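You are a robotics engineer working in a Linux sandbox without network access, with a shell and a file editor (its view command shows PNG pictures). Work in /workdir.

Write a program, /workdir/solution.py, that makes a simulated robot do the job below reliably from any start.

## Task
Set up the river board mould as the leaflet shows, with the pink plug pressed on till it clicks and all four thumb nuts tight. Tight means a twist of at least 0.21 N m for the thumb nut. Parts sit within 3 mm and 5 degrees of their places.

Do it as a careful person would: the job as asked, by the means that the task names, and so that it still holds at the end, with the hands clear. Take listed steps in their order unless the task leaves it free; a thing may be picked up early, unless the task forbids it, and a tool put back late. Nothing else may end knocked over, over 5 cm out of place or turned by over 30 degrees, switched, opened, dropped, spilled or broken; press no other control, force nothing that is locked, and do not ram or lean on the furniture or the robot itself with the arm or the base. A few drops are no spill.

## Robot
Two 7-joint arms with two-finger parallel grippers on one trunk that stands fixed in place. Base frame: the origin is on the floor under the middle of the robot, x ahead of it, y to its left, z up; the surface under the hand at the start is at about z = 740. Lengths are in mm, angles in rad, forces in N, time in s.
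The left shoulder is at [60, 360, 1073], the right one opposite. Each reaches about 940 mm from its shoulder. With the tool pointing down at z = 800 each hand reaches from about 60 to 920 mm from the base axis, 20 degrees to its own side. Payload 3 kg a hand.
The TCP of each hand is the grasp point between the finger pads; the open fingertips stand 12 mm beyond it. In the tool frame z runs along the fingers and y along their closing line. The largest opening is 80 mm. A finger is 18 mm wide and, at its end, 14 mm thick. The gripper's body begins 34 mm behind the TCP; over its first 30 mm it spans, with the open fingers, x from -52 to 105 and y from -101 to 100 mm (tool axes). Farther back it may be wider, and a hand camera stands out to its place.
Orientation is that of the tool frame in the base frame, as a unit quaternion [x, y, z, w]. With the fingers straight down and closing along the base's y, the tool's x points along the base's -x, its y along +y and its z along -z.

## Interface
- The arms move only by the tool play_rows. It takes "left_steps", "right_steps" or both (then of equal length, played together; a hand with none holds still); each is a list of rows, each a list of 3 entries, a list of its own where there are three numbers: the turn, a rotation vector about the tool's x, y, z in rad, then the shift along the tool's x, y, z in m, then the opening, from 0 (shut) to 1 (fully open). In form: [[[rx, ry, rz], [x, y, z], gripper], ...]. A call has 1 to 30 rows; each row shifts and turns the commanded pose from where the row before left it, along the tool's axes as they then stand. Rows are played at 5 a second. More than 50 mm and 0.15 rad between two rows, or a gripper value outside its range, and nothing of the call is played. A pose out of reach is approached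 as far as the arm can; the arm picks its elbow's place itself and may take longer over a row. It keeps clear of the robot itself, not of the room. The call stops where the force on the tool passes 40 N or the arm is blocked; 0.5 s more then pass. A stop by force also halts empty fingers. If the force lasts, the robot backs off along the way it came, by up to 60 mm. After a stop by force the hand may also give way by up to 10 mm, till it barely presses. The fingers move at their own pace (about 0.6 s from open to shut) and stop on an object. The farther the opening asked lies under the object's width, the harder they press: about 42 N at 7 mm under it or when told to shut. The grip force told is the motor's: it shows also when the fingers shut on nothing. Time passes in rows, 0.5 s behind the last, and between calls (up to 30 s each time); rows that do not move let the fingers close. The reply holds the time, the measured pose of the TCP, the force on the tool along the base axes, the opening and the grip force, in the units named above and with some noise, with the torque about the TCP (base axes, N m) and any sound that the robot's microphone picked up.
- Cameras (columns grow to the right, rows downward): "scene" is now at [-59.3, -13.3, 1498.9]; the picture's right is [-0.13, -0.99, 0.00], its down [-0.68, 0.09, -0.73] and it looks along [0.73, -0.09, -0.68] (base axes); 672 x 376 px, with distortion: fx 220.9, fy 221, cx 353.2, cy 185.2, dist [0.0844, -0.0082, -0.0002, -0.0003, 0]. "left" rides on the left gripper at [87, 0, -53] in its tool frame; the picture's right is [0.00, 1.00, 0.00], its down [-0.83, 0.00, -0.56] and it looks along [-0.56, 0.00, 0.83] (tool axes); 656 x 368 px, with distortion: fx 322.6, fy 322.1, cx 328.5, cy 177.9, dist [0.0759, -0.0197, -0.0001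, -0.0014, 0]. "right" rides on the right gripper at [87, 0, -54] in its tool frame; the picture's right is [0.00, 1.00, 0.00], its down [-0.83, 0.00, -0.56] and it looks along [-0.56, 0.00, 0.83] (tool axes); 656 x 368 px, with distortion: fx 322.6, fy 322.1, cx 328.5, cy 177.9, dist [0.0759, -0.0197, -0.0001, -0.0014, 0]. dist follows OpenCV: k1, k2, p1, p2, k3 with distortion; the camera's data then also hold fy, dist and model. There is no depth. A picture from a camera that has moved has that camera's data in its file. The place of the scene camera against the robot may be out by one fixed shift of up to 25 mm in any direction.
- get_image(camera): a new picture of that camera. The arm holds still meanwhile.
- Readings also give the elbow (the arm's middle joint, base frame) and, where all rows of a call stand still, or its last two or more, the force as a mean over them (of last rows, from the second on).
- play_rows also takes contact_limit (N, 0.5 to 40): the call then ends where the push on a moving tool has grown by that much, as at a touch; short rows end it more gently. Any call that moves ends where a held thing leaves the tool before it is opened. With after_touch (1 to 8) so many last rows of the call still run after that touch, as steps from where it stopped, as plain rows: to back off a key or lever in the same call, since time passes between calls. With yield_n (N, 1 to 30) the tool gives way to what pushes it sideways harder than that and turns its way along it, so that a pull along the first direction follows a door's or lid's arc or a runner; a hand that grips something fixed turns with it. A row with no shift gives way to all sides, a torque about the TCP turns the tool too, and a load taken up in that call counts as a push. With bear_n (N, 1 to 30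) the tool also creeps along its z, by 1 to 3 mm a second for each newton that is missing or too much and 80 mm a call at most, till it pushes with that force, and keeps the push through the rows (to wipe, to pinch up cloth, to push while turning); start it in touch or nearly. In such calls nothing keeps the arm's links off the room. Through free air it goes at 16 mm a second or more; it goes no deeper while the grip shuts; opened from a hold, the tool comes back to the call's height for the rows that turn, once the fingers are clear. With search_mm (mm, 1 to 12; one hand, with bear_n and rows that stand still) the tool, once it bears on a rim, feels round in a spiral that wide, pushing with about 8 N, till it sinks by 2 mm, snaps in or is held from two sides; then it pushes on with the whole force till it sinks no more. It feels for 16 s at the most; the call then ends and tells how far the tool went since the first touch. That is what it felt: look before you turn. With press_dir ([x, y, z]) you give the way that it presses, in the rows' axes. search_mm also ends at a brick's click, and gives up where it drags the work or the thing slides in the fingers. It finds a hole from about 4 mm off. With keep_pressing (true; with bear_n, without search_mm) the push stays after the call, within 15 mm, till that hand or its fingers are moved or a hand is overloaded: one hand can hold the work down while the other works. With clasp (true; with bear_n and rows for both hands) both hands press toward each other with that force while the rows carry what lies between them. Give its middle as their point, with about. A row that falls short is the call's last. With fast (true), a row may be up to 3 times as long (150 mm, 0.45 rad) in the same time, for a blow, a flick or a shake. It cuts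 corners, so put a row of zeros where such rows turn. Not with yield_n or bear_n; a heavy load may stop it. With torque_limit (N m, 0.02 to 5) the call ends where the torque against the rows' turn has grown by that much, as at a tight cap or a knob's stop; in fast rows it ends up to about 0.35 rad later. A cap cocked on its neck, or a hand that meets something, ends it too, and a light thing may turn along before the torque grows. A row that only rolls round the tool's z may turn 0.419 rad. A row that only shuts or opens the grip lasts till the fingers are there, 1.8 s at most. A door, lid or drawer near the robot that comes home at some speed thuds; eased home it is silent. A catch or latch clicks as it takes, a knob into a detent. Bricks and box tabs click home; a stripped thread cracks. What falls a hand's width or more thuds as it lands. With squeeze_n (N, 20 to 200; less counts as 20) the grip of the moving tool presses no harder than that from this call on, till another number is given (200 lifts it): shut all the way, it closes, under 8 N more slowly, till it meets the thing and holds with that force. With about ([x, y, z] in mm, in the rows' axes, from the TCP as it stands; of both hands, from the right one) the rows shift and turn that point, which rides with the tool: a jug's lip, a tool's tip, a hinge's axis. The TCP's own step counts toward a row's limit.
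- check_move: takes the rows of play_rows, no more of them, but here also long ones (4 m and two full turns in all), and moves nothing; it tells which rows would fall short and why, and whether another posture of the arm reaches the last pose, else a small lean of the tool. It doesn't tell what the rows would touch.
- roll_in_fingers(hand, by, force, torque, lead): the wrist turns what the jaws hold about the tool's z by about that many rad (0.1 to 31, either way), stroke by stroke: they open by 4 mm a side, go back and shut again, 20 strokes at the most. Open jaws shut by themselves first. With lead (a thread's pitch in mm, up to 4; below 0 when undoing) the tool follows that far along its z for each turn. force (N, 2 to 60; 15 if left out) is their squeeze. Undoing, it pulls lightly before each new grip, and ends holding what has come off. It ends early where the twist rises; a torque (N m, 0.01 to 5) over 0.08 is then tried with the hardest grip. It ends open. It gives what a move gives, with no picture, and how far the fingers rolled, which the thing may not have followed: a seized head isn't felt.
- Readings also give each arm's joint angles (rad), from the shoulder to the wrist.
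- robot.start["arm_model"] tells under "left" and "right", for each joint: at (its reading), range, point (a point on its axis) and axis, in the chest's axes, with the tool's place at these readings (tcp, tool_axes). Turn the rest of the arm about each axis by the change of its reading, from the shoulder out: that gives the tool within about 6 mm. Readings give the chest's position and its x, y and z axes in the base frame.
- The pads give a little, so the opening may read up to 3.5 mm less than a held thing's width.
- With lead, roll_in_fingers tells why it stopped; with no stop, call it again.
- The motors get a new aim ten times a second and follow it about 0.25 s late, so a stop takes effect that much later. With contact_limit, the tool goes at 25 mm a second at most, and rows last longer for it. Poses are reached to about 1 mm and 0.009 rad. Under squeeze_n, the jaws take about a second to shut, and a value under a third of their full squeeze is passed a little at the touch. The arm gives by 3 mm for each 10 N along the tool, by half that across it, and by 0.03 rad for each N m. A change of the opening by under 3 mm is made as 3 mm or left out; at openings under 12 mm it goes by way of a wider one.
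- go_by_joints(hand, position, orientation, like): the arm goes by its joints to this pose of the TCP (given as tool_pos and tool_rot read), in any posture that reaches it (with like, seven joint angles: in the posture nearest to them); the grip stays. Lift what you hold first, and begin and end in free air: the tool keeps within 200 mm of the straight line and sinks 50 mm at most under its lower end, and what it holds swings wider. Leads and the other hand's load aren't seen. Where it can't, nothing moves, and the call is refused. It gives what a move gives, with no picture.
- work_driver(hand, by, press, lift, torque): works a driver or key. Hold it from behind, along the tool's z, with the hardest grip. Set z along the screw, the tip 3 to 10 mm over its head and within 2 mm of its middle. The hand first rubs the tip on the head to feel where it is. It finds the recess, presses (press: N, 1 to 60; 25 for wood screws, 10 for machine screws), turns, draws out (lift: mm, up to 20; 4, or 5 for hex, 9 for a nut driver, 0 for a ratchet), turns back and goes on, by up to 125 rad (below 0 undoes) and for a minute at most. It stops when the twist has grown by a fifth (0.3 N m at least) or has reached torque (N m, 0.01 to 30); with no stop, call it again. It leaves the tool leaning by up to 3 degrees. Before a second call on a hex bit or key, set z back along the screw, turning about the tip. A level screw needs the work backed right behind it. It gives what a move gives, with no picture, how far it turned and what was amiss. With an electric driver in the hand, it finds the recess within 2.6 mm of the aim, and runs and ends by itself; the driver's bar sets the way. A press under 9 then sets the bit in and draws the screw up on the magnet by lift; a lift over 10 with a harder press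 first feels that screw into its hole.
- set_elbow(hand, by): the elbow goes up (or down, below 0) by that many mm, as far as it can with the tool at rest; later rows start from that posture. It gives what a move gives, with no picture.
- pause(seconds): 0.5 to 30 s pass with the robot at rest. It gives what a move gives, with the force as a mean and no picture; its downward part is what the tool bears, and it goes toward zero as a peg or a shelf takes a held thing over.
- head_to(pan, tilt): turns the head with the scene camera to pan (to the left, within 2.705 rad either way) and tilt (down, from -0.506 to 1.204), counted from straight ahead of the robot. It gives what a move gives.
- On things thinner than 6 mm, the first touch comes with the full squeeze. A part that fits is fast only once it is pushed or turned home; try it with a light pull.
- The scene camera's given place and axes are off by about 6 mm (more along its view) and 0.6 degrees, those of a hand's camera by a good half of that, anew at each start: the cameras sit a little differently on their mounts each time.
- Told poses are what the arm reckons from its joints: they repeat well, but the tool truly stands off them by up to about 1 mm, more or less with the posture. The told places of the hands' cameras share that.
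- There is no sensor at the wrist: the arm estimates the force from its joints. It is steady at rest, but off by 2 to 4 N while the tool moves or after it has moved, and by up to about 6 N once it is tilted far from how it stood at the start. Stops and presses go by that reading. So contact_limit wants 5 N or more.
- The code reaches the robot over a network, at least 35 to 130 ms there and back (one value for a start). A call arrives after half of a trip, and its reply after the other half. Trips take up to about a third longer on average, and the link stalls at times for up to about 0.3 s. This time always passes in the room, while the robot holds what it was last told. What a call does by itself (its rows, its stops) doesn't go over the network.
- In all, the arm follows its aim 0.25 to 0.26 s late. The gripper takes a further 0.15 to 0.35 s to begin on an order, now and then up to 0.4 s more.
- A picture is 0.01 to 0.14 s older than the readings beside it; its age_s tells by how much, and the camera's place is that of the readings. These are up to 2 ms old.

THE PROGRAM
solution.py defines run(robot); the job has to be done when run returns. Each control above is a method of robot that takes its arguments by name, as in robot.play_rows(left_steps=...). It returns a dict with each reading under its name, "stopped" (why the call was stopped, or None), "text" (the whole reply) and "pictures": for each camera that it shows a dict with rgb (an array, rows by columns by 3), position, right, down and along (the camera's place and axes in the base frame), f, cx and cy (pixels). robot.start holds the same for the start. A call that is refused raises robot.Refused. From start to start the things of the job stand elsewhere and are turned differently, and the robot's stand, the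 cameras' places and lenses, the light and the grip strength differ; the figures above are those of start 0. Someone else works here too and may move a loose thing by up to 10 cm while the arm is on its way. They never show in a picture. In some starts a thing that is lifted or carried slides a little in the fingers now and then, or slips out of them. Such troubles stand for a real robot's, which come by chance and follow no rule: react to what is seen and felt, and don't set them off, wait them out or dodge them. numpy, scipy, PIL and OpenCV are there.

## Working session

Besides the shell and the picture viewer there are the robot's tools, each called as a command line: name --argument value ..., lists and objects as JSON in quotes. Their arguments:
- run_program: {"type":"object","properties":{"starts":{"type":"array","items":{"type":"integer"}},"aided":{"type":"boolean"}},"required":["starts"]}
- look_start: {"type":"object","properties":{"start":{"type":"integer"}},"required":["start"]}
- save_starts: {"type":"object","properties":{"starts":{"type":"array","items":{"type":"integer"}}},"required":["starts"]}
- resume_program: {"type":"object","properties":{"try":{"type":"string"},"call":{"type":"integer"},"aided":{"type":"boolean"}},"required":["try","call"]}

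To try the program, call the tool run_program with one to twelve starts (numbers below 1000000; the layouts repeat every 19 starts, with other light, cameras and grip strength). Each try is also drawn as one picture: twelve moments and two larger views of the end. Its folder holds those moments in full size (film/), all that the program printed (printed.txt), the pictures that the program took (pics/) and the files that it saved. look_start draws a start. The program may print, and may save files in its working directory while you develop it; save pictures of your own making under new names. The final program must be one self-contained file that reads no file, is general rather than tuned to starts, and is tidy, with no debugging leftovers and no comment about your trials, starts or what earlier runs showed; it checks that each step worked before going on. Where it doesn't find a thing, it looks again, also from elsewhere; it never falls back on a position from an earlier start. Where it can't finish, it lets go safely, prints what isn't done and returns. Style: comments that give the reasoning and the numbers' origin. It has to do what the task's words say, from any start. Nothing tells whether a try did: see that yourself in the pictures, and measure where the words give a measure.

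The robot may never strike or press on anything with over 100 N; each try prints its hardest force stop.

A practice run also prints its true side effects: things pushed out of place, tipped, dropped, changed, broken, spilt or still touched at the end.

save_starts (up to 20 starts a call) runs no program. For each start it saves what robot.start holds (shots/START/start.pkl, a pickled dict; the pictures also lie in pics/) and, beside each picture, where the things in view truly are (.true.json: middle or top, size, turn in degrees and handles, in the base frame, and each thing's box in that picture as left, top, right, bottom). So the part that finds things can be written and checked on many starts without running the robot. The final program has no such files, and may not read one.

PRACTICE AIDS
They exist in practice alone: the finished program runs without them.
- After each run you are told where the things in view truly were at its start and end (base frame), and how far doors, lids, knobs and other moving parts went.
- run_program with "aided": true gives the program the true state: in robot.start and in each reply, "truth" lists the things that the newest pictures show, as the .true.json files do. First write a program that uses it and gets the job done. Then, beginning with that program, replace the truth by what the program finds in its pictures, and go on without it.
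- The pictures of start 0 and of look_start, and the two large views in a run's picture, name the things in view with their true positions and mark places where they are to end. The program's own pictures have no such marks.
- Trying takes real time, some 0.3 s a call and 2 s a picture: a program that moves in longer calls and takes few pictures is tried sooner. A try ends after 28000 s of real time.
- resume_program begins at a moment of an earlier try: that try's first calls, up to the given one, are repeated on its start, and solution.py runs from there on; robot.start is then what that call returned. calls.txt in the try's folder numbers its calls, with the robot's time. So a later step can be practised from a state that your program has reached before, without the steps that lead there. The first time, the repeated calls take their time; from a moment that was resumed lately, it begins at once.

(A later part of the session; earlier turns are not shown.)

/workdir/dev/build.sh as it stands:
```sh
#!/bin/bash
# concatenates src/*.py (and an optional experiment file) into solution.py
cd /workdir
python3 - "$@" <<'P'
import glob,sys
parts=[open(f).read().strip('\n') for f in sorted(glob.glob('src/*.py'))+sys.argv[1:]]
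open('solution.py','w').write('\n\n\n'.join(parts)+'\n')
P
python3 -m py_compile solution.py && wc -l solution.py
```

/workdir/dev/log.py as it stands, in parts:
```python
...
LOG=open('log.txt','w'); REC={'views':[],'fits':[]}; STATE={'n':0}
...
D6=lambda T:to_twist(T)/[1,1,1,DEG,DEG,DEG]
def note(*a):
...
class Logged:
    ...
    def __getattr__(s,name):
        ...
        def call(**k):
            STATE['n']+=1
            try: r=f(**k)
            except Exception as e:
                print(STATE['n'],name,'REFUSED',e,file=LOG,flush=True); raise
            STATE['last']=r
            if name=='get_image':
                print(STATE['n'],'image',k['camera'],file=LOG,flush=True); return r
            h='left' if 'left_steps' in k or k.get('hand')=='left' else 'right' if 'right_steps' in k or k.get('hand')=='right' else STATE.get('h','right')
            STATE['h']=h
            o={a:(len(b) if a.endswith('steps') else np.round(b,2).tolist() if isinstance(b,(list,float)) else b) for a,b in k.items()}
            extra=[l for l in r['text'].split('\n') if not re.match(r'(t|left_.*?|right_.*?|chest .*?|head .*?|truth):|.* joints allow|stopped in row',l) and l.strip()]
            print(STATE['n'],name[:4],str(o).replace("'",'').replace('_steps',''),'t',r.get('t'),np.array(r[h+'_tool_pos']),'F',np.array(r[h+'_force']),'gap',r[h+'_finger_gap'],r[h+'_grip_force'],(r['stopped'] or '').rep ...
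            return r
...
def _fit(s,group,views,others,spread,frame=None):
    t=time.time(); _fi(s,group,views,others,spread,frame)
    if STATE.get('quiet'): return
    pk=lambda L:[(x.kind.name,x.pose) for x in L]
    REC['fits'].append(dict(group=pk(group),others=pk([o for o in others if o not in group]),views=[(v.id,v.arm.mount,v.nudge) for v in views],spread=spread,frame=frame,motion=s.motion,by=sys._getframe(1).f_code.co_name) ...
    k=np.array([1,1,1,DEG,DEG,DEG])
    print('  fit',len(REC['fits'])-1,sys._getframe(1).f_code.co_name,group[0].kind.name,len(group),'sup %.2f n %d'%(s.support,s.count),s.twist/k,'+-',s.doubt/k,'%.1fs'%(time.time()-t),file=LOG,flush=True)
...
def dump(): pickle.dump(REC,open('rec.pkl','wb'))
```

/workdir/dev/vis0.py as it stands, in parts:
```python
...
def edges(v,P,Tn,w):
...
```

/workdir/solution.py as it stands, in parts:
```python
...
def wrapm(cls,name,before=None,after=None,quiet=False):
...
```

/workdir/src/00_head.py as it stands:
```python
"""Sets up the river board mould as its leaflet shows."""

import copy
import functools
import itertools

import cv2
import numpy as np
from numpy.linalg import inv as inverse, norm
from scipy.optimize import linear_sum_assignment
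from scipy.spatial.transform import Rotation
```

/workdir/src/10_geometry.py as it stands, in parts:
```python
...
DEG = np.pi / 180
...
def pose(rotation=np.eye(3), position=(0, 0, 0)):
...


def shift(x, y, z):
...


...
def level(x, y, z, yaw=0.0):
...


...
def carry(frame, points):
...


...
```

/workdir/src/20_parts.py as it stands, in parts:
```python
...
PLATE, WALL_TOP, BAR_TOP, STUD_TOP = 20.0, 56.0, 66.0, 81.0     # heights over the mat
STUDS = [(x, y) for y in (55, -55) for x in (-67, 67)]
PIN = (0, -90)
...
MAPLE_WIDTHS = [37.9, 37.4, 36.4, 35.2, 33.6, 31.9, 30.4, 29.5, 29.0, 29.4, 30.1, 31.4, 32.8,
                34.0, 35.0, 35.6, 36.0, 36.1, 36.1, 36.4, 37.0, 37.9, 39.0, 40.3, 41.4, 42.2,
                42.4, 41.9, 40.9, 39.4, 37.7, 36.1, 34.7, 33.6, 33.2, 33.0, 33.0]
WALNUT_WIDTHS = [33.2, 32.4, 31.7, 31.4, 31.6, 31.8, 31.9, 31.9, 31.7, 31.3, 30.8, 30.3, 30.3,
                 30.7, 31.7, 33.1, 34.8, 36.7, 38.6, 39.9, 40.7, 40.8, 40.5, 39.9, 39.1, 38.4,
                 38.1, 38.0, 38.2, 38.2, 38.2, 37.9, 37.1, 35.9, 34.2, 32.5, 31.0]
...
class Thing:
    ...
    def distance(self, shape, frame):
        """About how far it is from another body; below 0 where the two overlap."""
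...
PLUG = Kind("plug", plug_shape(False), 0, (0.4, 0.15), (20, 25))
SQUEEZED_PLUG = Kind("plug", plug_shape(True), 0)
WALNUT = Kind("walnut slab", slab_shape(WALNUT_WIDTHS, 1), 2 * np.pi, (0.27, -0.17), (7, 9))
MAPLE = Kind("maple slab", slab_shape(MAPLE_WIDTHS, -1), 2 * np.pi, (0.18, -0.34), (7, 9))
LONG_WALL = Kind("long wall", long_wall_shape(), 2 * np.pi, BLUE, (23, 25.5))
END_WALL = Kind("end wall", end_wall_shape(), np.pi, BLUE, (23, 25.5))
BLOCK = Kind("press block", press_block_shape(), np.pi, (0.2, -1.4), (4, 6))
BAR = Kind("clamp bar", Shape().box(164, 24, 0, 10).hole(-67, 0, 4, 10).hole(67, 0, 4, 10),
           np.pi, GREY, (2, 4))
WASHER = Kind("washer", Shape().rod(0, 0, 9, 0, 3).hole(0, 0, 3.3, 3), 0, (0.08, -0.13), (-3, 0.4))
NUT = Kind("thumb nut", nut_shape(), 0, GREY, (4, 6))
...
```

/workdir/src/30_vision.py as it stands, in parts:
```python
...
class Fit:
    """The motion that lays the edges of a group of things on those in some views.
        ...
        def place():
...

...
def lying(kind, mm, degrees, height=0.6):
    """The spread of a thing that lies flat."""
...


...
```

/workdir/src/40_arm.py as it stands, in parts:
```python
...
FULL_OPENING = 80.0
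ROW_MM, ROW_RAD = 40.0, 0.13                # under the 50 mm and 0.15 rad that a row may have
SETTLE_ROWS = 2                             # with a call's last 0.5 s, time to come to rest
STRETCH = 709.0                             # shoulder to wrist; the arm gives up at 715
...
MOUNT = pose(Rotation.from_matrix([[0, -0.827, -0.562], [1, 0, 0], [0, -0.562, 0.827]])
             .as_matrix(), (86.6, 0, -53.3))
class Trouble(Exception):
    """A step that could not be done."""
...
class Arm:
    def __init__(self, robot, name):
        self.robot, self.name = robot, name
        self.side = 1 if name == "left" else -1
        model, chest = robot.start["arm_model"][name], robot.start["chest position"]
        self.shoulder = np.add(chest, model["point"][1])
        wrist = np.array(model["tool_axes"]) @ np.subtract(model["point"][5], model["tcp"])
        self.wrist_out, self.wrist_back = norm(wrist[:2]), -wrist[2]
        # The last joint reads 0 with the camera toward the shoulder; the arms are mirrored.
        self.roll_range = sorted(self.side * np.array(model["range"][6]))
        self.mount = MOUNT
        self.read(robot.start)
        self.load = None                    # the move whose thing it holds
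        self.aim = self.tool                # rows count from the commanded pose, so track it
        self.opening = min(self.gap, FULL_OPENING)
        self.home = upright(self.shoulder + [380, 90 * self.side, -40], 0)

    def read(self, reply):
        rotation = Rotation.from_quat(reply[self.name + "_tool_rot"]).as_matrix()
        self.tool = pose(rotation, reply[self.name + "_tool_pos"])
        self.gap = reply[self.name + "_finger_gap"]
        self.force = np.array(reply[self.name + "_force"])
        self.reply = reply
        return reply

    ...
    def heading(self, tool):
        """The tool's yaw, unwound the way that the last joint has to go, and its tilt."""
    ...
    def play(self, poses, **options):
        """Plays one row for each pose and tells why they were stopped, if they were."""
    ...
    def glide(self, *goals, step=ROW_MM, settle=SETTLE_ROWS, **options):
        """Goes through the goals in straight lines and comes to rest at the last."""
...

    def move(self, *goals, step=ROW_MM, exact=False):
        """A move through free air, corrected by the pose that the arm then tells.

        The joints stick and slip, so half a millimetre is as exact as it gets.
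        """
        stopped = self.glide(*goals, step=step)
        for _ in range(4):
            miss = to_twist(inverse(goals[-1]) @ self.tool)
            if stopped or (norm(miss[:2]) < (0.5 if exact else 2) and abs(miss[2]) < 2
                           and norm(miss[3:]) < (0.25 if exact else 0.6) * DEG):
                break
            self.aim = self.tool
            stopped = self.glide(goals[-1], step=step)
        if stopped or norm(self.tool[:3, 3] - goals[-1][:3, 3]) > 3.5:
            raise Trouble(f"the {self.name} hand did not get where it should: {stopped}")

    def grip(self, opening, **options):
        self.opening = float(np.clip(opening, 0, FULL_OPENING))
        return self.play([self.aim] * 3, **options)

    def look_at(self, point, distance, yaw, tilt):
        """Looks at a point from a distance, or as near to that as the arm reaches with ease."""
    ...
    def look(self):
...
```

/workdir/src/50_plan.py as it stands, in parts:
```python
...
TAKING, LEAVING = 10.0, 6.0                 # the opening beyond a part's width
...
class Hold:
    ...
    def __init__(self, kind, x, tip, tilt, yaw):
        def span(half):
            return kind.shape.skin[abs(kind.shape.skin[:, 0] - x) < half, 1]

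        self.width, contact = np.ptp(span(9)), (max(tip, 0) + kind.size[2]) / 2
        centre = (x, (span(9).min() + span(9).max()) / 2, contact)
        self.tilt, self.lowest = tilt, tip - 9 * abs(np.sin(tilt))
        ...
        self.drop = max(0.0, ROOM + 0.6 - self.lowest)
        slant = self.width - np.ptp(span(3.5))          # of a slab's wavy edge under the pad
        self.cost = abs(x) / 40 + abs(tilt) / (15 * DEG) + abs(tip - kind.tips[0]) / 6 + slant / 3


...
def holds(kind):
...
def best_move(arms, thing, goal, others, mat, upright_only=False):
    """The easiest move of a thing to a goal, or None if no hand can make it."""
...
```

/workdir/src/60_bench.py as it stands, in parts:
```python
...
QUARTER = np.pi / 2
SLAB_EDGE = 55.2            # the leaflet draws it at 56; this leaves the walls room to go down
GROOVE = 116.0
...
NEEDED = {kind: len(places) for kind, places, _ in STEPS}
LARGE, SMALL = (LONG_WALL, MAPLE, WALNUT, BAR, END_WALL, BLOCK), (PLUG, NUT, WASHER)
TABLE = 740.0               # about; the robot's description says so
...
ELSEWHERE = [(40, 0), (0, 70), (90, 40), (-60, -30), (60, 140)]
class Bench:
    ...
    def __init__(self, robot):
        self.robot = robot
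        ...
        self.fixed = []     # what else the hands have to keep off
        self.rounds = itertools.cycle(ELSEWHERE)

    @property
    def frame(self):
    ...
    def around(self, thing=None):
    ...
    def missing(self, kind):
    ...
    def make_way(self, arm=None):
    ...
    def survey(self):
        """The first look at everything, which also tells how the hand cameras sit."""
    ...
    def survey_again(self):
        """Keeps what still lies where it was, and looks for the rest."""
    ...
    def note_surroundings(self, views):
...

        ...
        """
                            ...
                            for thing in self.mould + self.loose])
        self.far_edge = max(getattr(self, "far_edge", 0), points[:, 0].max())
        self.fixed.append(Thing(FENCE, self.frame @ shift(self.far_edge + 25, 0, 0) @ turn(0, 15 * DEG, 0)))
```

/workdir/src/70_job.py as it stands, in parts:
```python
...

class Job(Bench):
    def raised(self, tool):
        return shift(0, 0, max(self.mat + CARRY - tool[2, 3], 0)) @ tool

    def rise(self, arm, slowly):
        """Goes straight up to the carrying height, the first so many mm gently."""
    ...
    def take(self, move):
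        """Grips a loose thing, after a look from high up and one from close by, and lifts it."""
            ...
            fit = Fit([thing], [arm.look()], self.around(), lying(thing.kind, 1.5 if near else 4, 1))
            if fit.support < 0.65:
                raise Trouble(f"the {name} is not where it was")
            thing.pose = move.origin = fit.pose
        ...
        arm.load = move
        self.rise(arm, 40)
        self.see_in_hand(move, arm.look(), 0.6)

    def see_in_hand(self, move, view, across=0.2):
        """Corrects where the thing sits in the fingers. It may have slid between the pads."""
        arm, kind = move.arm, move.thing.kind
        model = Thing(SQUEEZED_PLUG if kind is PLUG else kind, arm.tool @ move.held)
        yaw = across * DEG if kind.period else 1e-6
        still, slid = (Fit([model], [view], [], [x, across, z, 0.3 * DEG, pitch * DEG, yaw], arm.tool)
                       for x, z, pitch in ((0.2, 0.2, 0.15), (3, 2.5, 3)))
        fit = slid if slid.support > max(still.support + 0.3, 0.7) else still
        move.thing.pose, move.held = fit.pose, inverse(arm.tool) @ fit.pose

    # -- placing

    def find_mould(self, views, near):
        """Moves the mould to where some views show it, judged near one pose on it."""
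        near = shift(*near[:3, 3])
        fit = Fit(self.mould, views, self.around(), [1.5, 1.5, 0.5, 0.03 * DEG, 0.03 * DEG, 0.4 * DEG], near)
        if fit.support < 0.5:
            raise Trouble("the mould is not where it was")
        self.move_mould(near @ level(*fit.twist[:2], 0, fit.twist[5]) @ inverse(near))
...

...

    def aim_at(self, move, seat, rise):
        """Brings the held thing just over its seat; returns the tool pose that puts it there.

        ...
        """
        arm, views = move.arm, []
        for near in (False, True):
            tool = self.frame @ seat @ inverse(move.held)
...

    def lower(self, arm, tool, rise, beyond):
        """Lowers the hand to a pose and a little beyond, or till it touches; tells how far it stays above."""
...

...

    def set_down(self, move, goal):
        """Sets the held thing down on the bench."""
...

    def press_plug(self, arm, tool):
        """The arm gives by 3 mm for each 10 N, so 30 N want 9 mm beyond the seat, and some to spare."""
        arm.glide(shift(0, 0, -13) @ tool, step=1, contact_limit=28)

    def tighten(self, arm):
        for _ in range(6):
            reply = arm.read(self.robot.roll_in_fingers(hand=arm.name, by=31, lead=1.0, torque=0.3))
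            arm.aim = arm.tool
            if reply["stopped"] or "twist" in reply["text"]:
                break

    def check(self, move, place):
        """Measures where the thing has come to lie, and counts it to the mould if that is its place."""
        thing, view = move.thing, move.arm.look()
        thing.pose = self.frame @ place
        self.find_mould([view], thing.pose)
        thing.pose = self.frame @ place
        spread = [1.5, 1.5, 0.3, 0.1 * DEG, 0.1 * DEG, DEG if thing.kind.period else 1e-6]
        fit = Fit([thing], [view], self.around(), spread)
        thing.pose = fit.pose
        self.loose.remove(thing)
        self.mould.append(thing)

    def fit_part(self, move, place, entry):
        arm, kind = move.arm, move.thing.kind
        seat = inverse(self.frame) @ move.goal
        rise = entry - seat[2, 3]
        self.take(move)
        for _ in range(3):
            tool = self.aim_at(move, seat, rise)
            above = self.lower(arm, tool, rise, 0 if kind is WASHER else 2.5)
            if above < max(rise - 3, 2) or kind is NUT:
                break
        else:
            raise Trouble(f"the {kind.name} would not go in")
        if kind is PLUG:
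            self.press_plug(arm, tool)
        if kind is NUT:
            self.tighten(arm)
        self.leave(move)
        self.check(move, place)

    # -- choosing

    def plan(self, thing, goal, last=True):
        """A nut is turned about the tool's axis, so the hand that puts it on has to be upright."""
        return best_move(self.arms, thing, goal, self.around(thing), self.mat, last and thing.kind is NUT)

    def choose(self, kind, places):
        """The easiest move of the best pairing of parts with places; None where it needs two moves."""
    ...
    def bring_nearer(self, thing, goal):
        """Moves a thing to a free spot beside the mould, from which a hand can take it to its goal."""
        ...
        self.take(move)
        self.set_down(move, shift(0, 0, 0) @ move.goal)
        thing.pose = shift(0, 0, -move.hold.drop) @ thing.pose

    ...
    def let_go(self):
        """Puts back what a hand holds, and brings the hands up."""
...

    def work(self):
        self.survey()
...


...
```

```bash
cd /workdir; python3 - <<'P'
import re
def sub(f,a,b,n=1):
    s=open(f).read(); assert s.count(a)>=1,(f,a); open(f,'w').write(s.replace(a,b))
# ---- plan
sub('src/50_plan.py','''        def span(half):
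            return kind.shape.skin[abs(kind.shape.skin[:, 0] - x) < half, 1]
''','''        def span(half):
            outline = kind.shape.edges[:, 0]
            return outline[abs(outline[:, 0] - x) < half, 1]
''')
sub('src/50_plan.py','''        slant = self.width - np.ptp(span(3.5))          # of a slab's wavy edge under the pad
        self.cost = abs(x) / 40 + abs(tilt) / (15 * DEG) + abs(tip - kind.tips[0]) / 6 + slant / 3
''','''        # A slab swivels in the fingers where its wavy edge meets only the rim of a pad.
        slant = self.width - np.ptp(span(4))
        self.cost = abs(x) / 40 + abs(tilt) / (15 * DEG) + abs(tip - kind.tips[0]) / 6 + 3 * slant
''')
# ---- arm
sub('src/40_arm.py','''SETTLE_ROWS = 2 ''','''LOADED_MM = 25.0                            # a row with a part in the hand
SETTLE_ROWS = 2 ''')
sub('src/40_arm.py','''    def move(self, *goals, step=ROW_MM, exact=False):''','''    def move(self, *goals, exact=False):''')
sub('src/40_arm.py','''        stopped = self.glide(*goals, step=step)
        for _ in range(4):''','''        step = LOADED_MM if self.load else ROW_MM
        stopped = self.glide(*goals, step=step)
        for _ in range(4):''')
sub('src/40_arm.py','''    def grip(self, opening, **options):
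        self.opening = float(np.clip(opening, 0, FULL_OPENING))
        return self.play([self.aim] * 3, **options)
''','''    def wiggle(self, depth):
        """Sinks along a small rosette, so that a part finds a gap that it just misses.

        A radius of 1.4 mm is a little more than the arm takes up before its joints move at all.
        """
        angles = np.arange(11) * 150 * DEG
        corners = np.r_[0, 1.4 * np.exp(1j * angles), 0]
        shares = np.linspace(0, 1, 25)[1:]
        path = np.interp(shares, np.linspace(0, 1, len(corners)), corners)
        poses = [shift(point.real, point.imag, -depth * share) @ self.aim
                 for point, share in zip(path, shares)]
        self.play(poses + poses[-1:] * SETTLE_ROWS)

    def grip(self, opening):
        self.opening = float(np.clip(opening, 0, FULL_OPENING))
        self.play([self.aim] * 3)

    def roll(self, by, **options):
        reply = self.read(self.robot.roll_in_fingers(hand=self.name, by=by, **options))
        self.aim, self.opening = self.tool, self.gap
        return reply
''')
# ---- bench
s=open('src/60_bench.py').read()
a=s.index('SLAB_EDGE ='); b=s.index('LARGE, SMALL')
s=s[:a]+'''SLAB_EDGE = 55.4            # the leaflet draws it at 56; this leaves the walls room to go down
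SLAB_TOP = PLATE + 20
GROOVE = 116.0
# The leaflet's steps: the part, its places in the mould's frame, the height at which it first
# meets the pin, stud, groove or walls that guide it, and the heights of sharp ledges on its way.
Step = collections.namedtuple("Step", "kind places entry ledges", defaults=[()])
STEPS = [
    Step(PLUG, [level(*PIN, PLATE)], PLATE + 10),
    Step(WALNUT, [level(max(WALNUT_WIDTHS) / 2 - SLAB_EDGE, 0, PLATE, -QUARTER)], PLATE),
    Step(MAPLE, [level(SLAB_EDGE - max(MAPLE_WIDTHS) / 2, 0, PLATE, -QUARTER)], PLATE),
    Step(LONG_WALL, [level(-67, 0, PLATE, -QUARTER), level(67, 0, PLATE, QUARTER)], STUD_TOP,
         [WALL_TOP]),
    Step(END_WALL, [level(0, y, PLATE) for y in (GROOVE, -GROOVE)], WALL_TOP, [WALL_TOP, SLAB_TOP]),
    Step(BLOCK, [level(0, y, SLAB_TOP) for y in (55, -55)], WALL_TOP),
    Step(BAR, [level(0, y, WALL_TOP) for y in (55, -55)], STUD_TOP),
    Step(WASHER, [level(x, y, BAR_TOP) for x, y in STUDS], STUD_TOP),
    Step(NUT, [level(x, y, BAR_TOP + 3) for x, y in STUDS], STUD_TOP),
]
NEEDED = {step.kind: len(step.places) for step in STEPS}
'''+s[b:]
s=s.replace('''        self.rounds = itertools.cycle(ELSEWHERE)
''','''        self.far_edge = 0.0 # of the kit, along the mould's x
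        self.rounds = itertools.cycle(ELSEWHERE)
''').replace('getattr(self, "far_edge", 0)','self.far_edge')
open('src/60_bench.py','w').write(s)
sub('src/00_head.py','import copy\n','import collections\nimport copy\n')

s=open('src/70_job.py').read()
def rep(a,b):
    global s
    assert s.count(a)==1,a
    s=s.replace(a,b)
rep('''            if fit.support < 0.65:
                raise Trouble(f"the {name} is not where it was")''','''            if not plain(fit, thing.kind):
                raise Trouble(f"the {name} is not where it was")''')
rep('''        self.rise(arm, 40)
        self.see_in_hand(move, arm.look(), 0.6)

    def see_in_hand(self, move, view, across=0.2):
        """Corrects where the thing sits in the fingers. It may have slid between the pads."""
        arm, kind = move.arm, move.thing.kind
        model = Thing(SQUEEZED_PLUG if kind is PLUG else kind, arm.tool @ move.held)
        yaw = across * DEG if kind.period else 1e-6
        still, slid = (Fit([model], [view], [], [x, across, z, 0.3 * DEG, pitch * DEG, yaw], arm.tool)
                       for x, z, pitch in ((0.2, 0.2, 0.15), (3, 2.5, 3)))
        fit = slid if slid.support > max(still.support + 0.3, 0.7) else still
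        move.thing.pose, move.held = fit.pose, inverse(arm.tool) @ fit.pose
''','''        self.rise(arm, 40)
        self.see_in_hand(move, arm.look())

    def see_in_hand(self, move, view):
        """Corrects where the thing sits in the fingers.

        It may have slid or swivelled between the pads. One picture tells depth poorly, so that is
        believed only where it explains clearly more of the edges than a thing that sits still.
        """
        arm, kind = move.arm, move.thing.kind
        model = Thing(SQUEEZED_PLUG if kind is PLUG else kind, arm.tool @ move.held)
        units = np.array([1, 1, 1, DEG, DEG, DEG if kind.period else 1e-6])
        still, slid = (Fit([model], [view], [], units * spread, arm.tool)
                       for spread in ([0.2, 0.3, 0.2, 0.3, 0.15, 0.4], [3, 0.6, 2, 0.5, 3, 2]))
        fit = slid if slid.support > still.support + (0.12 if kind.period else 0.3) else still
        move.thing.pose, move.held = fit.pose, inverse(arm.tool) @ fit.pose
''')
rep('''        if fit.support < 0.5:
            raise Trouble("the mould is not where it was")''','''        if fit.support < (0.55 if len(views) == 1 else 0.35):
            raise Trouble("the mould is not where it was")''')
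a=s.index('    def lower('); b=s.index('    def set_down(')
s=s[:a]+'''    def lower(self, arm, tool, rise, ledges, enough, beyond):
        """Lowers the hand to a pose and a little beyond; tells whether it came low enough.

        It wiggles over each ledge, and wherever else the part catches.
        """
        def height():
            return arm.tool[2, 3] - tool[2, 3]

        arm.move(shift(0, 0, rise + 3.5) @ tool, exact=True)
        while True:
            stop = max([ledge + 1 for ledge in ledges if ledge < height()], default=-beyond)
            arm.glide(shift(0, 0, stop) @ tool, step=1.5, settle=1, contact_limit=8)
            before = height()
            if before > enough:
                arm.wiggle(4)
            if height() <= enough or height() > before - 2.3:
                return height() <= enough

    def leave(self, move):
        move.arm.load = None
        move.arm.grip(max(move.hold.width + LEAVING, move.arm.gap))
        self.rise(move.arm, 16)

'''+s[b:]
a=s.index('    def press_plug('); b=s.index('    # -- choosing')
s=s[:a]+'''    def press_plug(self, arm, tool):
        """The arm gives by 3 mm for each 10 N, so 30 N want 9 mm beyond the seat, and some to spare."""
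        for limit in (28, 36):
            if "snap" not in arm.reply["text"]:
                arm.glide(shift(0, 0, -4.5 - 0.3 * limit) @ tool, step=1, contact_limit=limit)
        if "snap" not in arm.reply["text"]:
            raise Trouble("the plug did not click")

    def tighten(self, move):
        """Runs a nut that rests on its thread down and tightens it; tells whether it is tight.

        The hand first lets go and centres on the stud, or it would swing the mould about. A twist
        that rises before the nut can be down is a bad start: it is turned back and started again.
        """
        arm = move.arm
        arm.load = None
        tool = self.frame @ move.seat @ move.grasp
        left = arm.tool[2, 3] - (self.frame @ move.seat @ inverse(move.held))[2, 3]
        arm.grip(move.hold.width + LEAVING)
        arm.move(shift(0, 0, left) @ tool, exact=True)
        for _ in range(8):
            reply = arm.roll(31, lead=PITCH, torque=TIGHT)
            left -= PITCH * reply["fingers rolled"] / (2 * np.pi)
            tight = "rose to the torque" in (reply["stopped"] or "")
            if tight and left < 2.5:
                return True
            if tight:
                left += PITCH * abs(arm.roll(-7, lead=-PITCH)["fingers rolled"]) / (2 * np.pi)
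            if left < -5:
                break
        return False

    def overlook(self, arm, yaw=0.0):
        view = arm.look_at(carry(self.frame, [0, 0, SLAB_TOP]), 250, yaw, 10 * DEG)
        self.find_mould([view], self.frame)
        return view

    def lies_at(self, thing, place, views):
        """Measures where a thing lies, and tells whether that is near enough to its place.

        A slab has to leave room for the walls; for the rest, 2.2 mm leave a margin to the 3 asked.
        """
        kind, goal = thing.kind, self.frame @ place
        fit = Fit([Thing(kind, goal)], views, self.around(thing), lying(kind, 2.5, 1.5, 0.3))
        thing.pose = fit.pose
        x, y, _, _, _, yaw = abs(fit.twist)
        along, across = (1.7, 1.2) if kind in (WALNUT, MAPLE) else (2.2, 2.2)
        return plain(fit, kind) and x < along and y + yaw * kind.size[0] / 2 < across

    def fit_part(self, move, step, place):
        arm, thing, kind = move.arm, move.thing, step.kind
        move.seat = inverse(self.frame) @ move.goal
        rise, *ledges = np.array([step.entry, *step.ledges]) - move.seat[2, 3]
        self.take(move)
        for _ in range(3):
            tool = self.aim_at(move, rise)
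            # A nut stops on its thread, the plug at its catch; a washer is let go over its place.
            if self.lower(arm, tool, rise, ledges, {NUT: rise - 3.5, PLUG: 4}.get(kind, 2.5),
                          0 if move.hold.drop else 2.5):
                break
        else:
            raise Trouble(f"the {kind.name} would not go in")
        if kind is PLUG:
            self.press_plug(arm, tool)
        if kind is NUT and not self.tighten(move):
            self.undone.append("a thumb nut is not tight")
        self.leave(move)
        thing.pose = self.frame @ place
        # The round parts were felt to go onto their pin or stud, and cannot lie elsewhere.
        if kind.period and not self.lies_at(thing, place, [self.overlook(arm)]):
            raise Trouble(f"the {kind.name} lies off its place")
        self.loose.remove(thing)
        self.mould.append(thing)
        self.places[thing] = place

'''+s[b:]
rep('def aim_at(self, move, seat, rise):','def aim_at(self, move, rise):')
rep('''        arm, views = move.arm, []
''','''        arm, seat, views = move.arm, move.seat, []
''')
rep('''        return best_move(self.arms, thing, goal, self.around(thing), self.mat, last and thing.kind is NUT)
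''','''        if any(other.distance(thing.shape, goal) < -0.5 for other in self.loose if other is not thing):
            return None
        return best_move(self.arms, thing, goal, self.around(thing), self.mat, last and thing.kind is NUT)
''')
rep('shift(0, 0, 0) @ move.goal','move.goal')
rep('''class Job(Bench):
''','''PITCH = 1.0                 # of the studs' M6 thread
TIGHT = 0.3                 # N m: the 0.21 asked, and a margin for the arm's rough sense of twist


def plain(fit, kind):
    """Whether a thing is plainly there. A long part fits half its edges even when it has been
    moved along itself; a small shiny one may lose half of them to the glare."""
    return fit.support > (0.7 if kind.period else 0.4)


class Job(Bench):
    def __init__(self, robot):
        super().__init__(robot)
        self.places = {}    # of the parts that have been put in
        self.undone = []

''')
a=s.index('    def work(')
s=s[:a]+'''    def persist(self, action):
        """Does one step of the job; after a trouble it lets go, looks again and tries anew."""
        for tries_left in reversed(range(7)):
            try:
                if self.doubtful:
                    self.let_go()
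                    self.survey_again()
                    self.doubtful = False
                return action()
            except Trouble as trouble:
                if not tries_left:
                    raise
                print(f"Trying again: {trouble}.")
                self.doubtful = True

    def fit_next(self, step, places):
        thing, number, move = self.choose(step.kind, places)
        if move is None:
            self.bring_nearer(thing, self.frame @ places[number])
        else:
            self.fit_part(move, step, places[number])
            del places[number]

    def inspect(self):
        """A last look at the whole, from two sides."""
        arm = self.arms[int(self.frame[1, 3] > 0)]
        self.make_way(arm)
        views = [self.overlook(arm, yaw * DEG) for yaw in (-60, 60)]
        self.undone += [f"the {thing.kind.name} is off its place" for thing, place in self.places.items()
                        if not self.lies_at(thing, place, views)]

    def work(self):
        self.survey()
        self.doubtful = any(map(self.missing, NEEDED))
        for step in STEPS:
            places = list(step.places)
            while places:
                self.persist(lambda: self.fit_next(step, places))
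        self.persist(self.inspect)


def run(robot):
    job = Job(robot)
    try:
        job.work()
    except (Trouble, robot.Refused) as trouble:
        job.undone.append(str(trouble))
        job.let_go()
    job.make_way()
    print("Not done: " + "; ".join(job.undone) if job.undone else "The mould is set up.")
'''
open('src/70_job.py','w').write(s)
P
grep -n "rolled" runs/012_start1/calls.txt | head -2; cat > dev/x3.py <<'P'
def off(arm,tool): return pose(tool[:3,:3]) @ inverse(tool) @ arm.tool @ inverse(pose(tool[:3,:3]))
def stock(s,r):
    note('stock %.0fs'%STATE['dt'],s.frame,{k.name:s.missing(k) for k in NEEDED if s.missing(k)},*[inverse(MOUNT)@a.mount for a in s.arms])
    note('  ',*[t.kind.name[:4]+str(np.rint(D6(inverse(s.frame)@t.pose)[[0,1,2,5]]).astype(int).tolist()).replace(' ','') for t in s.loose+s.fixed])
wrapm(Bench,'survey',after=stock,quiet=True); wrapm(Bench,'survey_again',after=stock,quiet=True)
wrapm(Job,'fit_part',before=lambda s,m,st,p:note('====',m.thing.kind.name,(inverse(s.frame)@m.thing.pose)[:2,3].round(),'->',p[:2,3],m.arm.name,m.hold.tool[:3,3],m.arm.heading(m.goal@m.grasp)/DEG,time.time()-T0))
wrapm(Job,'bring_nearer',before=lambda s,t,g:note('==== STAGE',t.kind.name),after=lambda s,r,t,g:note('staged',inverse(s.frame)@t.pose,STATE['dt']))
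wrapm(Job,'lower',after=lambda s,r,a,tool,rise,*b:note('lowered',r,'rise',rise,off(a,tool)))
def _w0(s,d): STATE['w']=s.tool
wrapm(Arm,'wiggle',before=_w0,after=lambda s,r,d:note('wiggle at',STATE['w'][2,3]-752,'moved',s.tool[:3,3]-STATE['w'][:3,3],'F',s.force))
wrapm(Job,'press_plug',after=lambda s,r,a,tool:note('pressed',off(a,tool)))
wrapm(Job,'see_in_hand',after=lambda s,r,m,v,*a:note('held',m.held@m.grasp,'sup %.2f %.2f'%tuple(STATE['sups'][-2:])))
wrapm(Job,'lies_at',after=lambda s,r,t,p,v:note('checked',r,t.kind.name,inverse(s.frame@p)@t.pose,'sup %.2f'%STATE['sups'][-1]))
wrapm(Job,'tighten',after=lambda s,r,m:note('tight',r,s.frame))
for n in('choose','let_go','take','set_down','inspect'): wrapm(Job,n)
_run=run; T0=time.time()
def run(robot):
    try: _run(Logged(robot))
    except Exception:
        import traceback; traceback.print_exc(file=LOG); raise
    finally: note('END',time.time()-T0); dump()
P
python3 - <<'P'
s=open('/workdir/dev/log.py').read()
s=s.replace("    if STATE.get('quiet'): return\n","    STATE.setdefault('sups',[]).append(s.support)\n    if STATE.get('quiet'): return\n")
s=s.replace("            STATE['last']=r\n","            STATE['last']=r\n            if name=='roll_in_fingers' and not STATE.get('keys'): STATE['keys']=1; print('KEYS',list(r),file=LOG)\n")
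open('/workdir/dev/log.py','w').write(s)
P
dev/build.sh dev/log.py dev/x3.py; grep -n "" runs/012_start1/calls.txt | sed -n '380,386p'
```

```text
1490 solution.py
380:380 671.9 s play_rows
381:381 673.4 s play_rows
382:382 674.9 s play_rows
383:383 739.5 s roll_in_fingers
384:384 803.2 s roll_in_fingers
385:385 839.1 s roll_in_fingers
386:386 840.5 s play_rows
```

```bash
cd /workdir; cat > dev/x4.py <<'P'
def run(robot):
    a=Arm(robot,'right')
    r=a.roll(1.0,lead=1.0,torque=0.3)
    print([k for k in r if not k.startswith(('left','right'))]); print(r['text'][-300:])
    a.wiggle(4); print(a.tool[:3,3]-a.aim[:3,3])
P
dev/build.sh dev/x4.py
```

```text
1428 solution.py
```

run_program --starts '[0]'

```text
start 0: the program ran to its end; ended at 12 s after 2 calls; force stops 0; side effects: none; picture: runs/013_start0/film.png
truly, at the start (base frame, mm): mould base middle [707.0, -113.0, 792.0], turned -88.0 degrees; long wall middle [745.0, 75.0, 770.0], turned -178.0 degrees; end wall middle [810.0, 206.0, 770.0], turned -88.0 degrees; walnut slab middle [718.0, 136.0, 762.0], turned 2.0 degrees; press block middle [660.0, 201.0, 760.0], turned -88.0 degrees; clamp bar middle [783.0, 260.0, 765.0], turned -88.0 degrees; long wall middle [759.0, -297.0, 770.0], turned 2.0 degrees; end wall middle [834.0, -423.0, 770.0], turned -88.0 degrees; maple slab middle [736.0, -361.0, 762.0], turned -178.0 degrees; press block middle [684.0, -429.0, 760.0], turned -88.0 degrees; clamp bar middle [811.0, -479.0, 765.0], turned -88.0 degrees; thick washer middle [746.0, 317.0, 761.0], turned -88.0 degrees; thick washer middle [811.0, 319.0, 761.0], turned -88.0 degrees; thick washer middle [778.0, -538.0, 761.0], turned -88.0 degrees; thick washer middle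 [843.0, -536.0, 761.0], turned -88.0 degrees; thumb nut middle [655.0, 258.0, 760.0], turned 2.0 degrees
truly, at the end (base frame, mm): mould base middle [707.0, -113.0, 792.0], turned -88.0 degrees; long wall middle [745.0, 75.0, 770.0], turned -178.0 degrees; end wall middle [810.0, 206.0, 770.0], turned -88.0 degrees; walnut slab middle [718.0, 136.0, 762.0], turned 2.0 degrees; press block middle [660.0, 201.0, 760.0], turned -88.0 degrees; clamp bar middle [783.0, 260.0, 765.0], turned -88.0 degrees; long wall middle [759.0, -297.0, 770.0], turned 2.0 degrees; end wall middle [834.0, -423.0, 770.0], turned -88.0 degrees; maple slab middle [736.0, -361.0, 762.0], turned -178.0 degrees; press block middle [684.0, -429.0, 760.0], turned -88.0 degrees; clamp bar middle [811.0, -479.0, 765.0], turned -88.0 degrees; thick washer middle [746.0, 317.0, 761.0], turned -88.0 degrees; thick washer middle [811.0, 319.0, 761.0], turned -88.0 degrees; thick washer middle [778.0, -538.0, 761.0], turned -88.0 degrees; thick washer middle [843.0, -536.0, 761.0], turned -88.0 degrees; thumb nut middle [655.0, 258.0, 760.0], turned 2.0 degrees
['stopped', 'text', 't', 'chest position', 'chest axes', 'head pan, tilt', 'fingers rolled', 'strokes', 'pictures']
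gles: [0.119, -0.133, 0.089, 2.217, 0.014, 1.058, 0.199]
right_elbow: [98.0, -348.0, 1397.1]
chest position: [-0.1, 0.0, 1072.8]
chest axes: [[1.0, 0.0, 0.0], [0.0, 1.0, 0.0], [0.0, 0.0, 1.0]]
head pan, tilt: [-0.126, 0.749]
fingers rolled: 0.0
strokes: 0
stopped: the jaws are shut, and hold nothing
[ 0.   0.  -0.5]
```

```bash
cd /workdir; python3 - <<'P'
def sub(f,a,b):
    s=open(f).read(); assert s.count(a)==1,(f,a); open(f,'w').write(s.replace(a,b))
sub('src/40_arm.py','''        self.reply = reply
''','''        self.snapped |= "snap" in reply["text"]
''')
sub('src/40_arm.py','''        self.mount = MOUNT
''','''        self.mount = MOUNT
        self.snapped = False                # whether the microphone has heard a push fit go home
''')
sub('src/70_job.py','''            if "snap" not in arm.reply["text"]:
                arm.glide''','''            if not arm.snapped:
                arm.glide''')
sub('src/70_job.py','''        if "snap" not in arm.reply["text"]:
            raise''','''        if not arm.snapped:
            raise''')
sub('src/70_job.py','''        self.undone = []
''','''        self.undone = []
        self.doubtful = False               # whether things have to be looked for anew
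''')
sub('src/70_job.py','''            left -= PITCH * reply["fingers rolled"] / (2 * np.pi)
''','''            if "hold nothing" in (reply["stopped"] or ""):
                raise Trouble("the thumb nut is not on its stud")
            left -= PITCH * reply["fingers rolled"] / (2 * np.pi)
''')
sub('src/70_job.py','''        self.take(move)
        for _ in range(3):
''','''        self.take(move)
        arm.snapped = False
        for _ in range(3):
''')
P
dev/build.sh dev/log.py dev/x3.py; python3 - <<'P'
exec(open('/workdir/dev/off.py').read())
for k in (WALNUT,MAPLE,LONG_WALL,END_WALL,NUT,PLUG,WASHER,BAR,BLOCK):
    H=sorted([h for h in holds(k) if not h.tilt and np.allclose(h.tool[0,0],-1)],key=lambda h:h.cost)[:5]
    print(k.name,[(round(h.tool[0,3]),round(h.cost,2),round(h.width,1)) for h in H])
P
```

```text
1495 solution.py
walnut slab [(15, np.float64(0.38), np.float64(40.8)), (10, np.float64(0.4), np.float64(40.8)), (20, np.float64(0.5), np.float64(40.8)), (15, np.float64(0.71), np.float64(40.8)), (10, np.float64(0.73), np.float64(40.8))]
maple slab [(-10, np.float64(0.32), np.float64(36.1)), (-5, np.float64(0.35), np.float64(36.2)), (-10, np.float64(0.66), np.float64(36.1)), (-5, np.float64(0.68), np.float64(36.2)), (-15, np.float64(0.9), np.float64(36.1))]
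long wall [(0, np.float64(0.0), np.float64(20.0)), (-5, np.float64(0.12), np.float64(20.0)), (5, np.float64(0.12), np.float64(20.0)), (-10, np.float64(0.25), np.float64(20.0)), (10, np.float64(0.25), np.float64(20.0))]
end wall [(0, np.float64(0.0), np.float64(11.7)), (-5, np.float64(0.12), np.float64(11.7)), (5, np.float64(0.12), np.float64(11.7)), (-10, np.float64(0.25), np.float64(11.7)), (10, np.float64(0.25), np.float64(11.7))]
thumb nut [(0, np.float64(0.0), np.float64(27.4)), (0, np.float64(0.33), np.float64(27.4))]
plug [(0, np.float64(0.0), np.float64(18.0)), (0, np.float64(0.83), np.float64(18.0))]
washer [(0, np.float64(0.0), np.float64(18.0)), (0, np.float64(0.57), np.float64(18.0))]
clamp bar [(0, np.float64(0.0), np.float64(24.0)), (-5, np.float64(0.12), np.float64(24.0)), (5, np.float64(0.12), np.float64(24.0)), (-10, np.float64(0.25), np.float64(24.0)), (10, np.float64(0.25), np.float64(24.0))]
press block [(0, np.float64(0.0), np.float64(24.0)), (-5, np.float64(0.12), np.float64(24.0)), (5, np.float64(0.12), np.float64(24.0)), (-10, np.float64(0.25), np.float64(24.0)), (10, np.float64(0.25), np.float64(24.0))]
```

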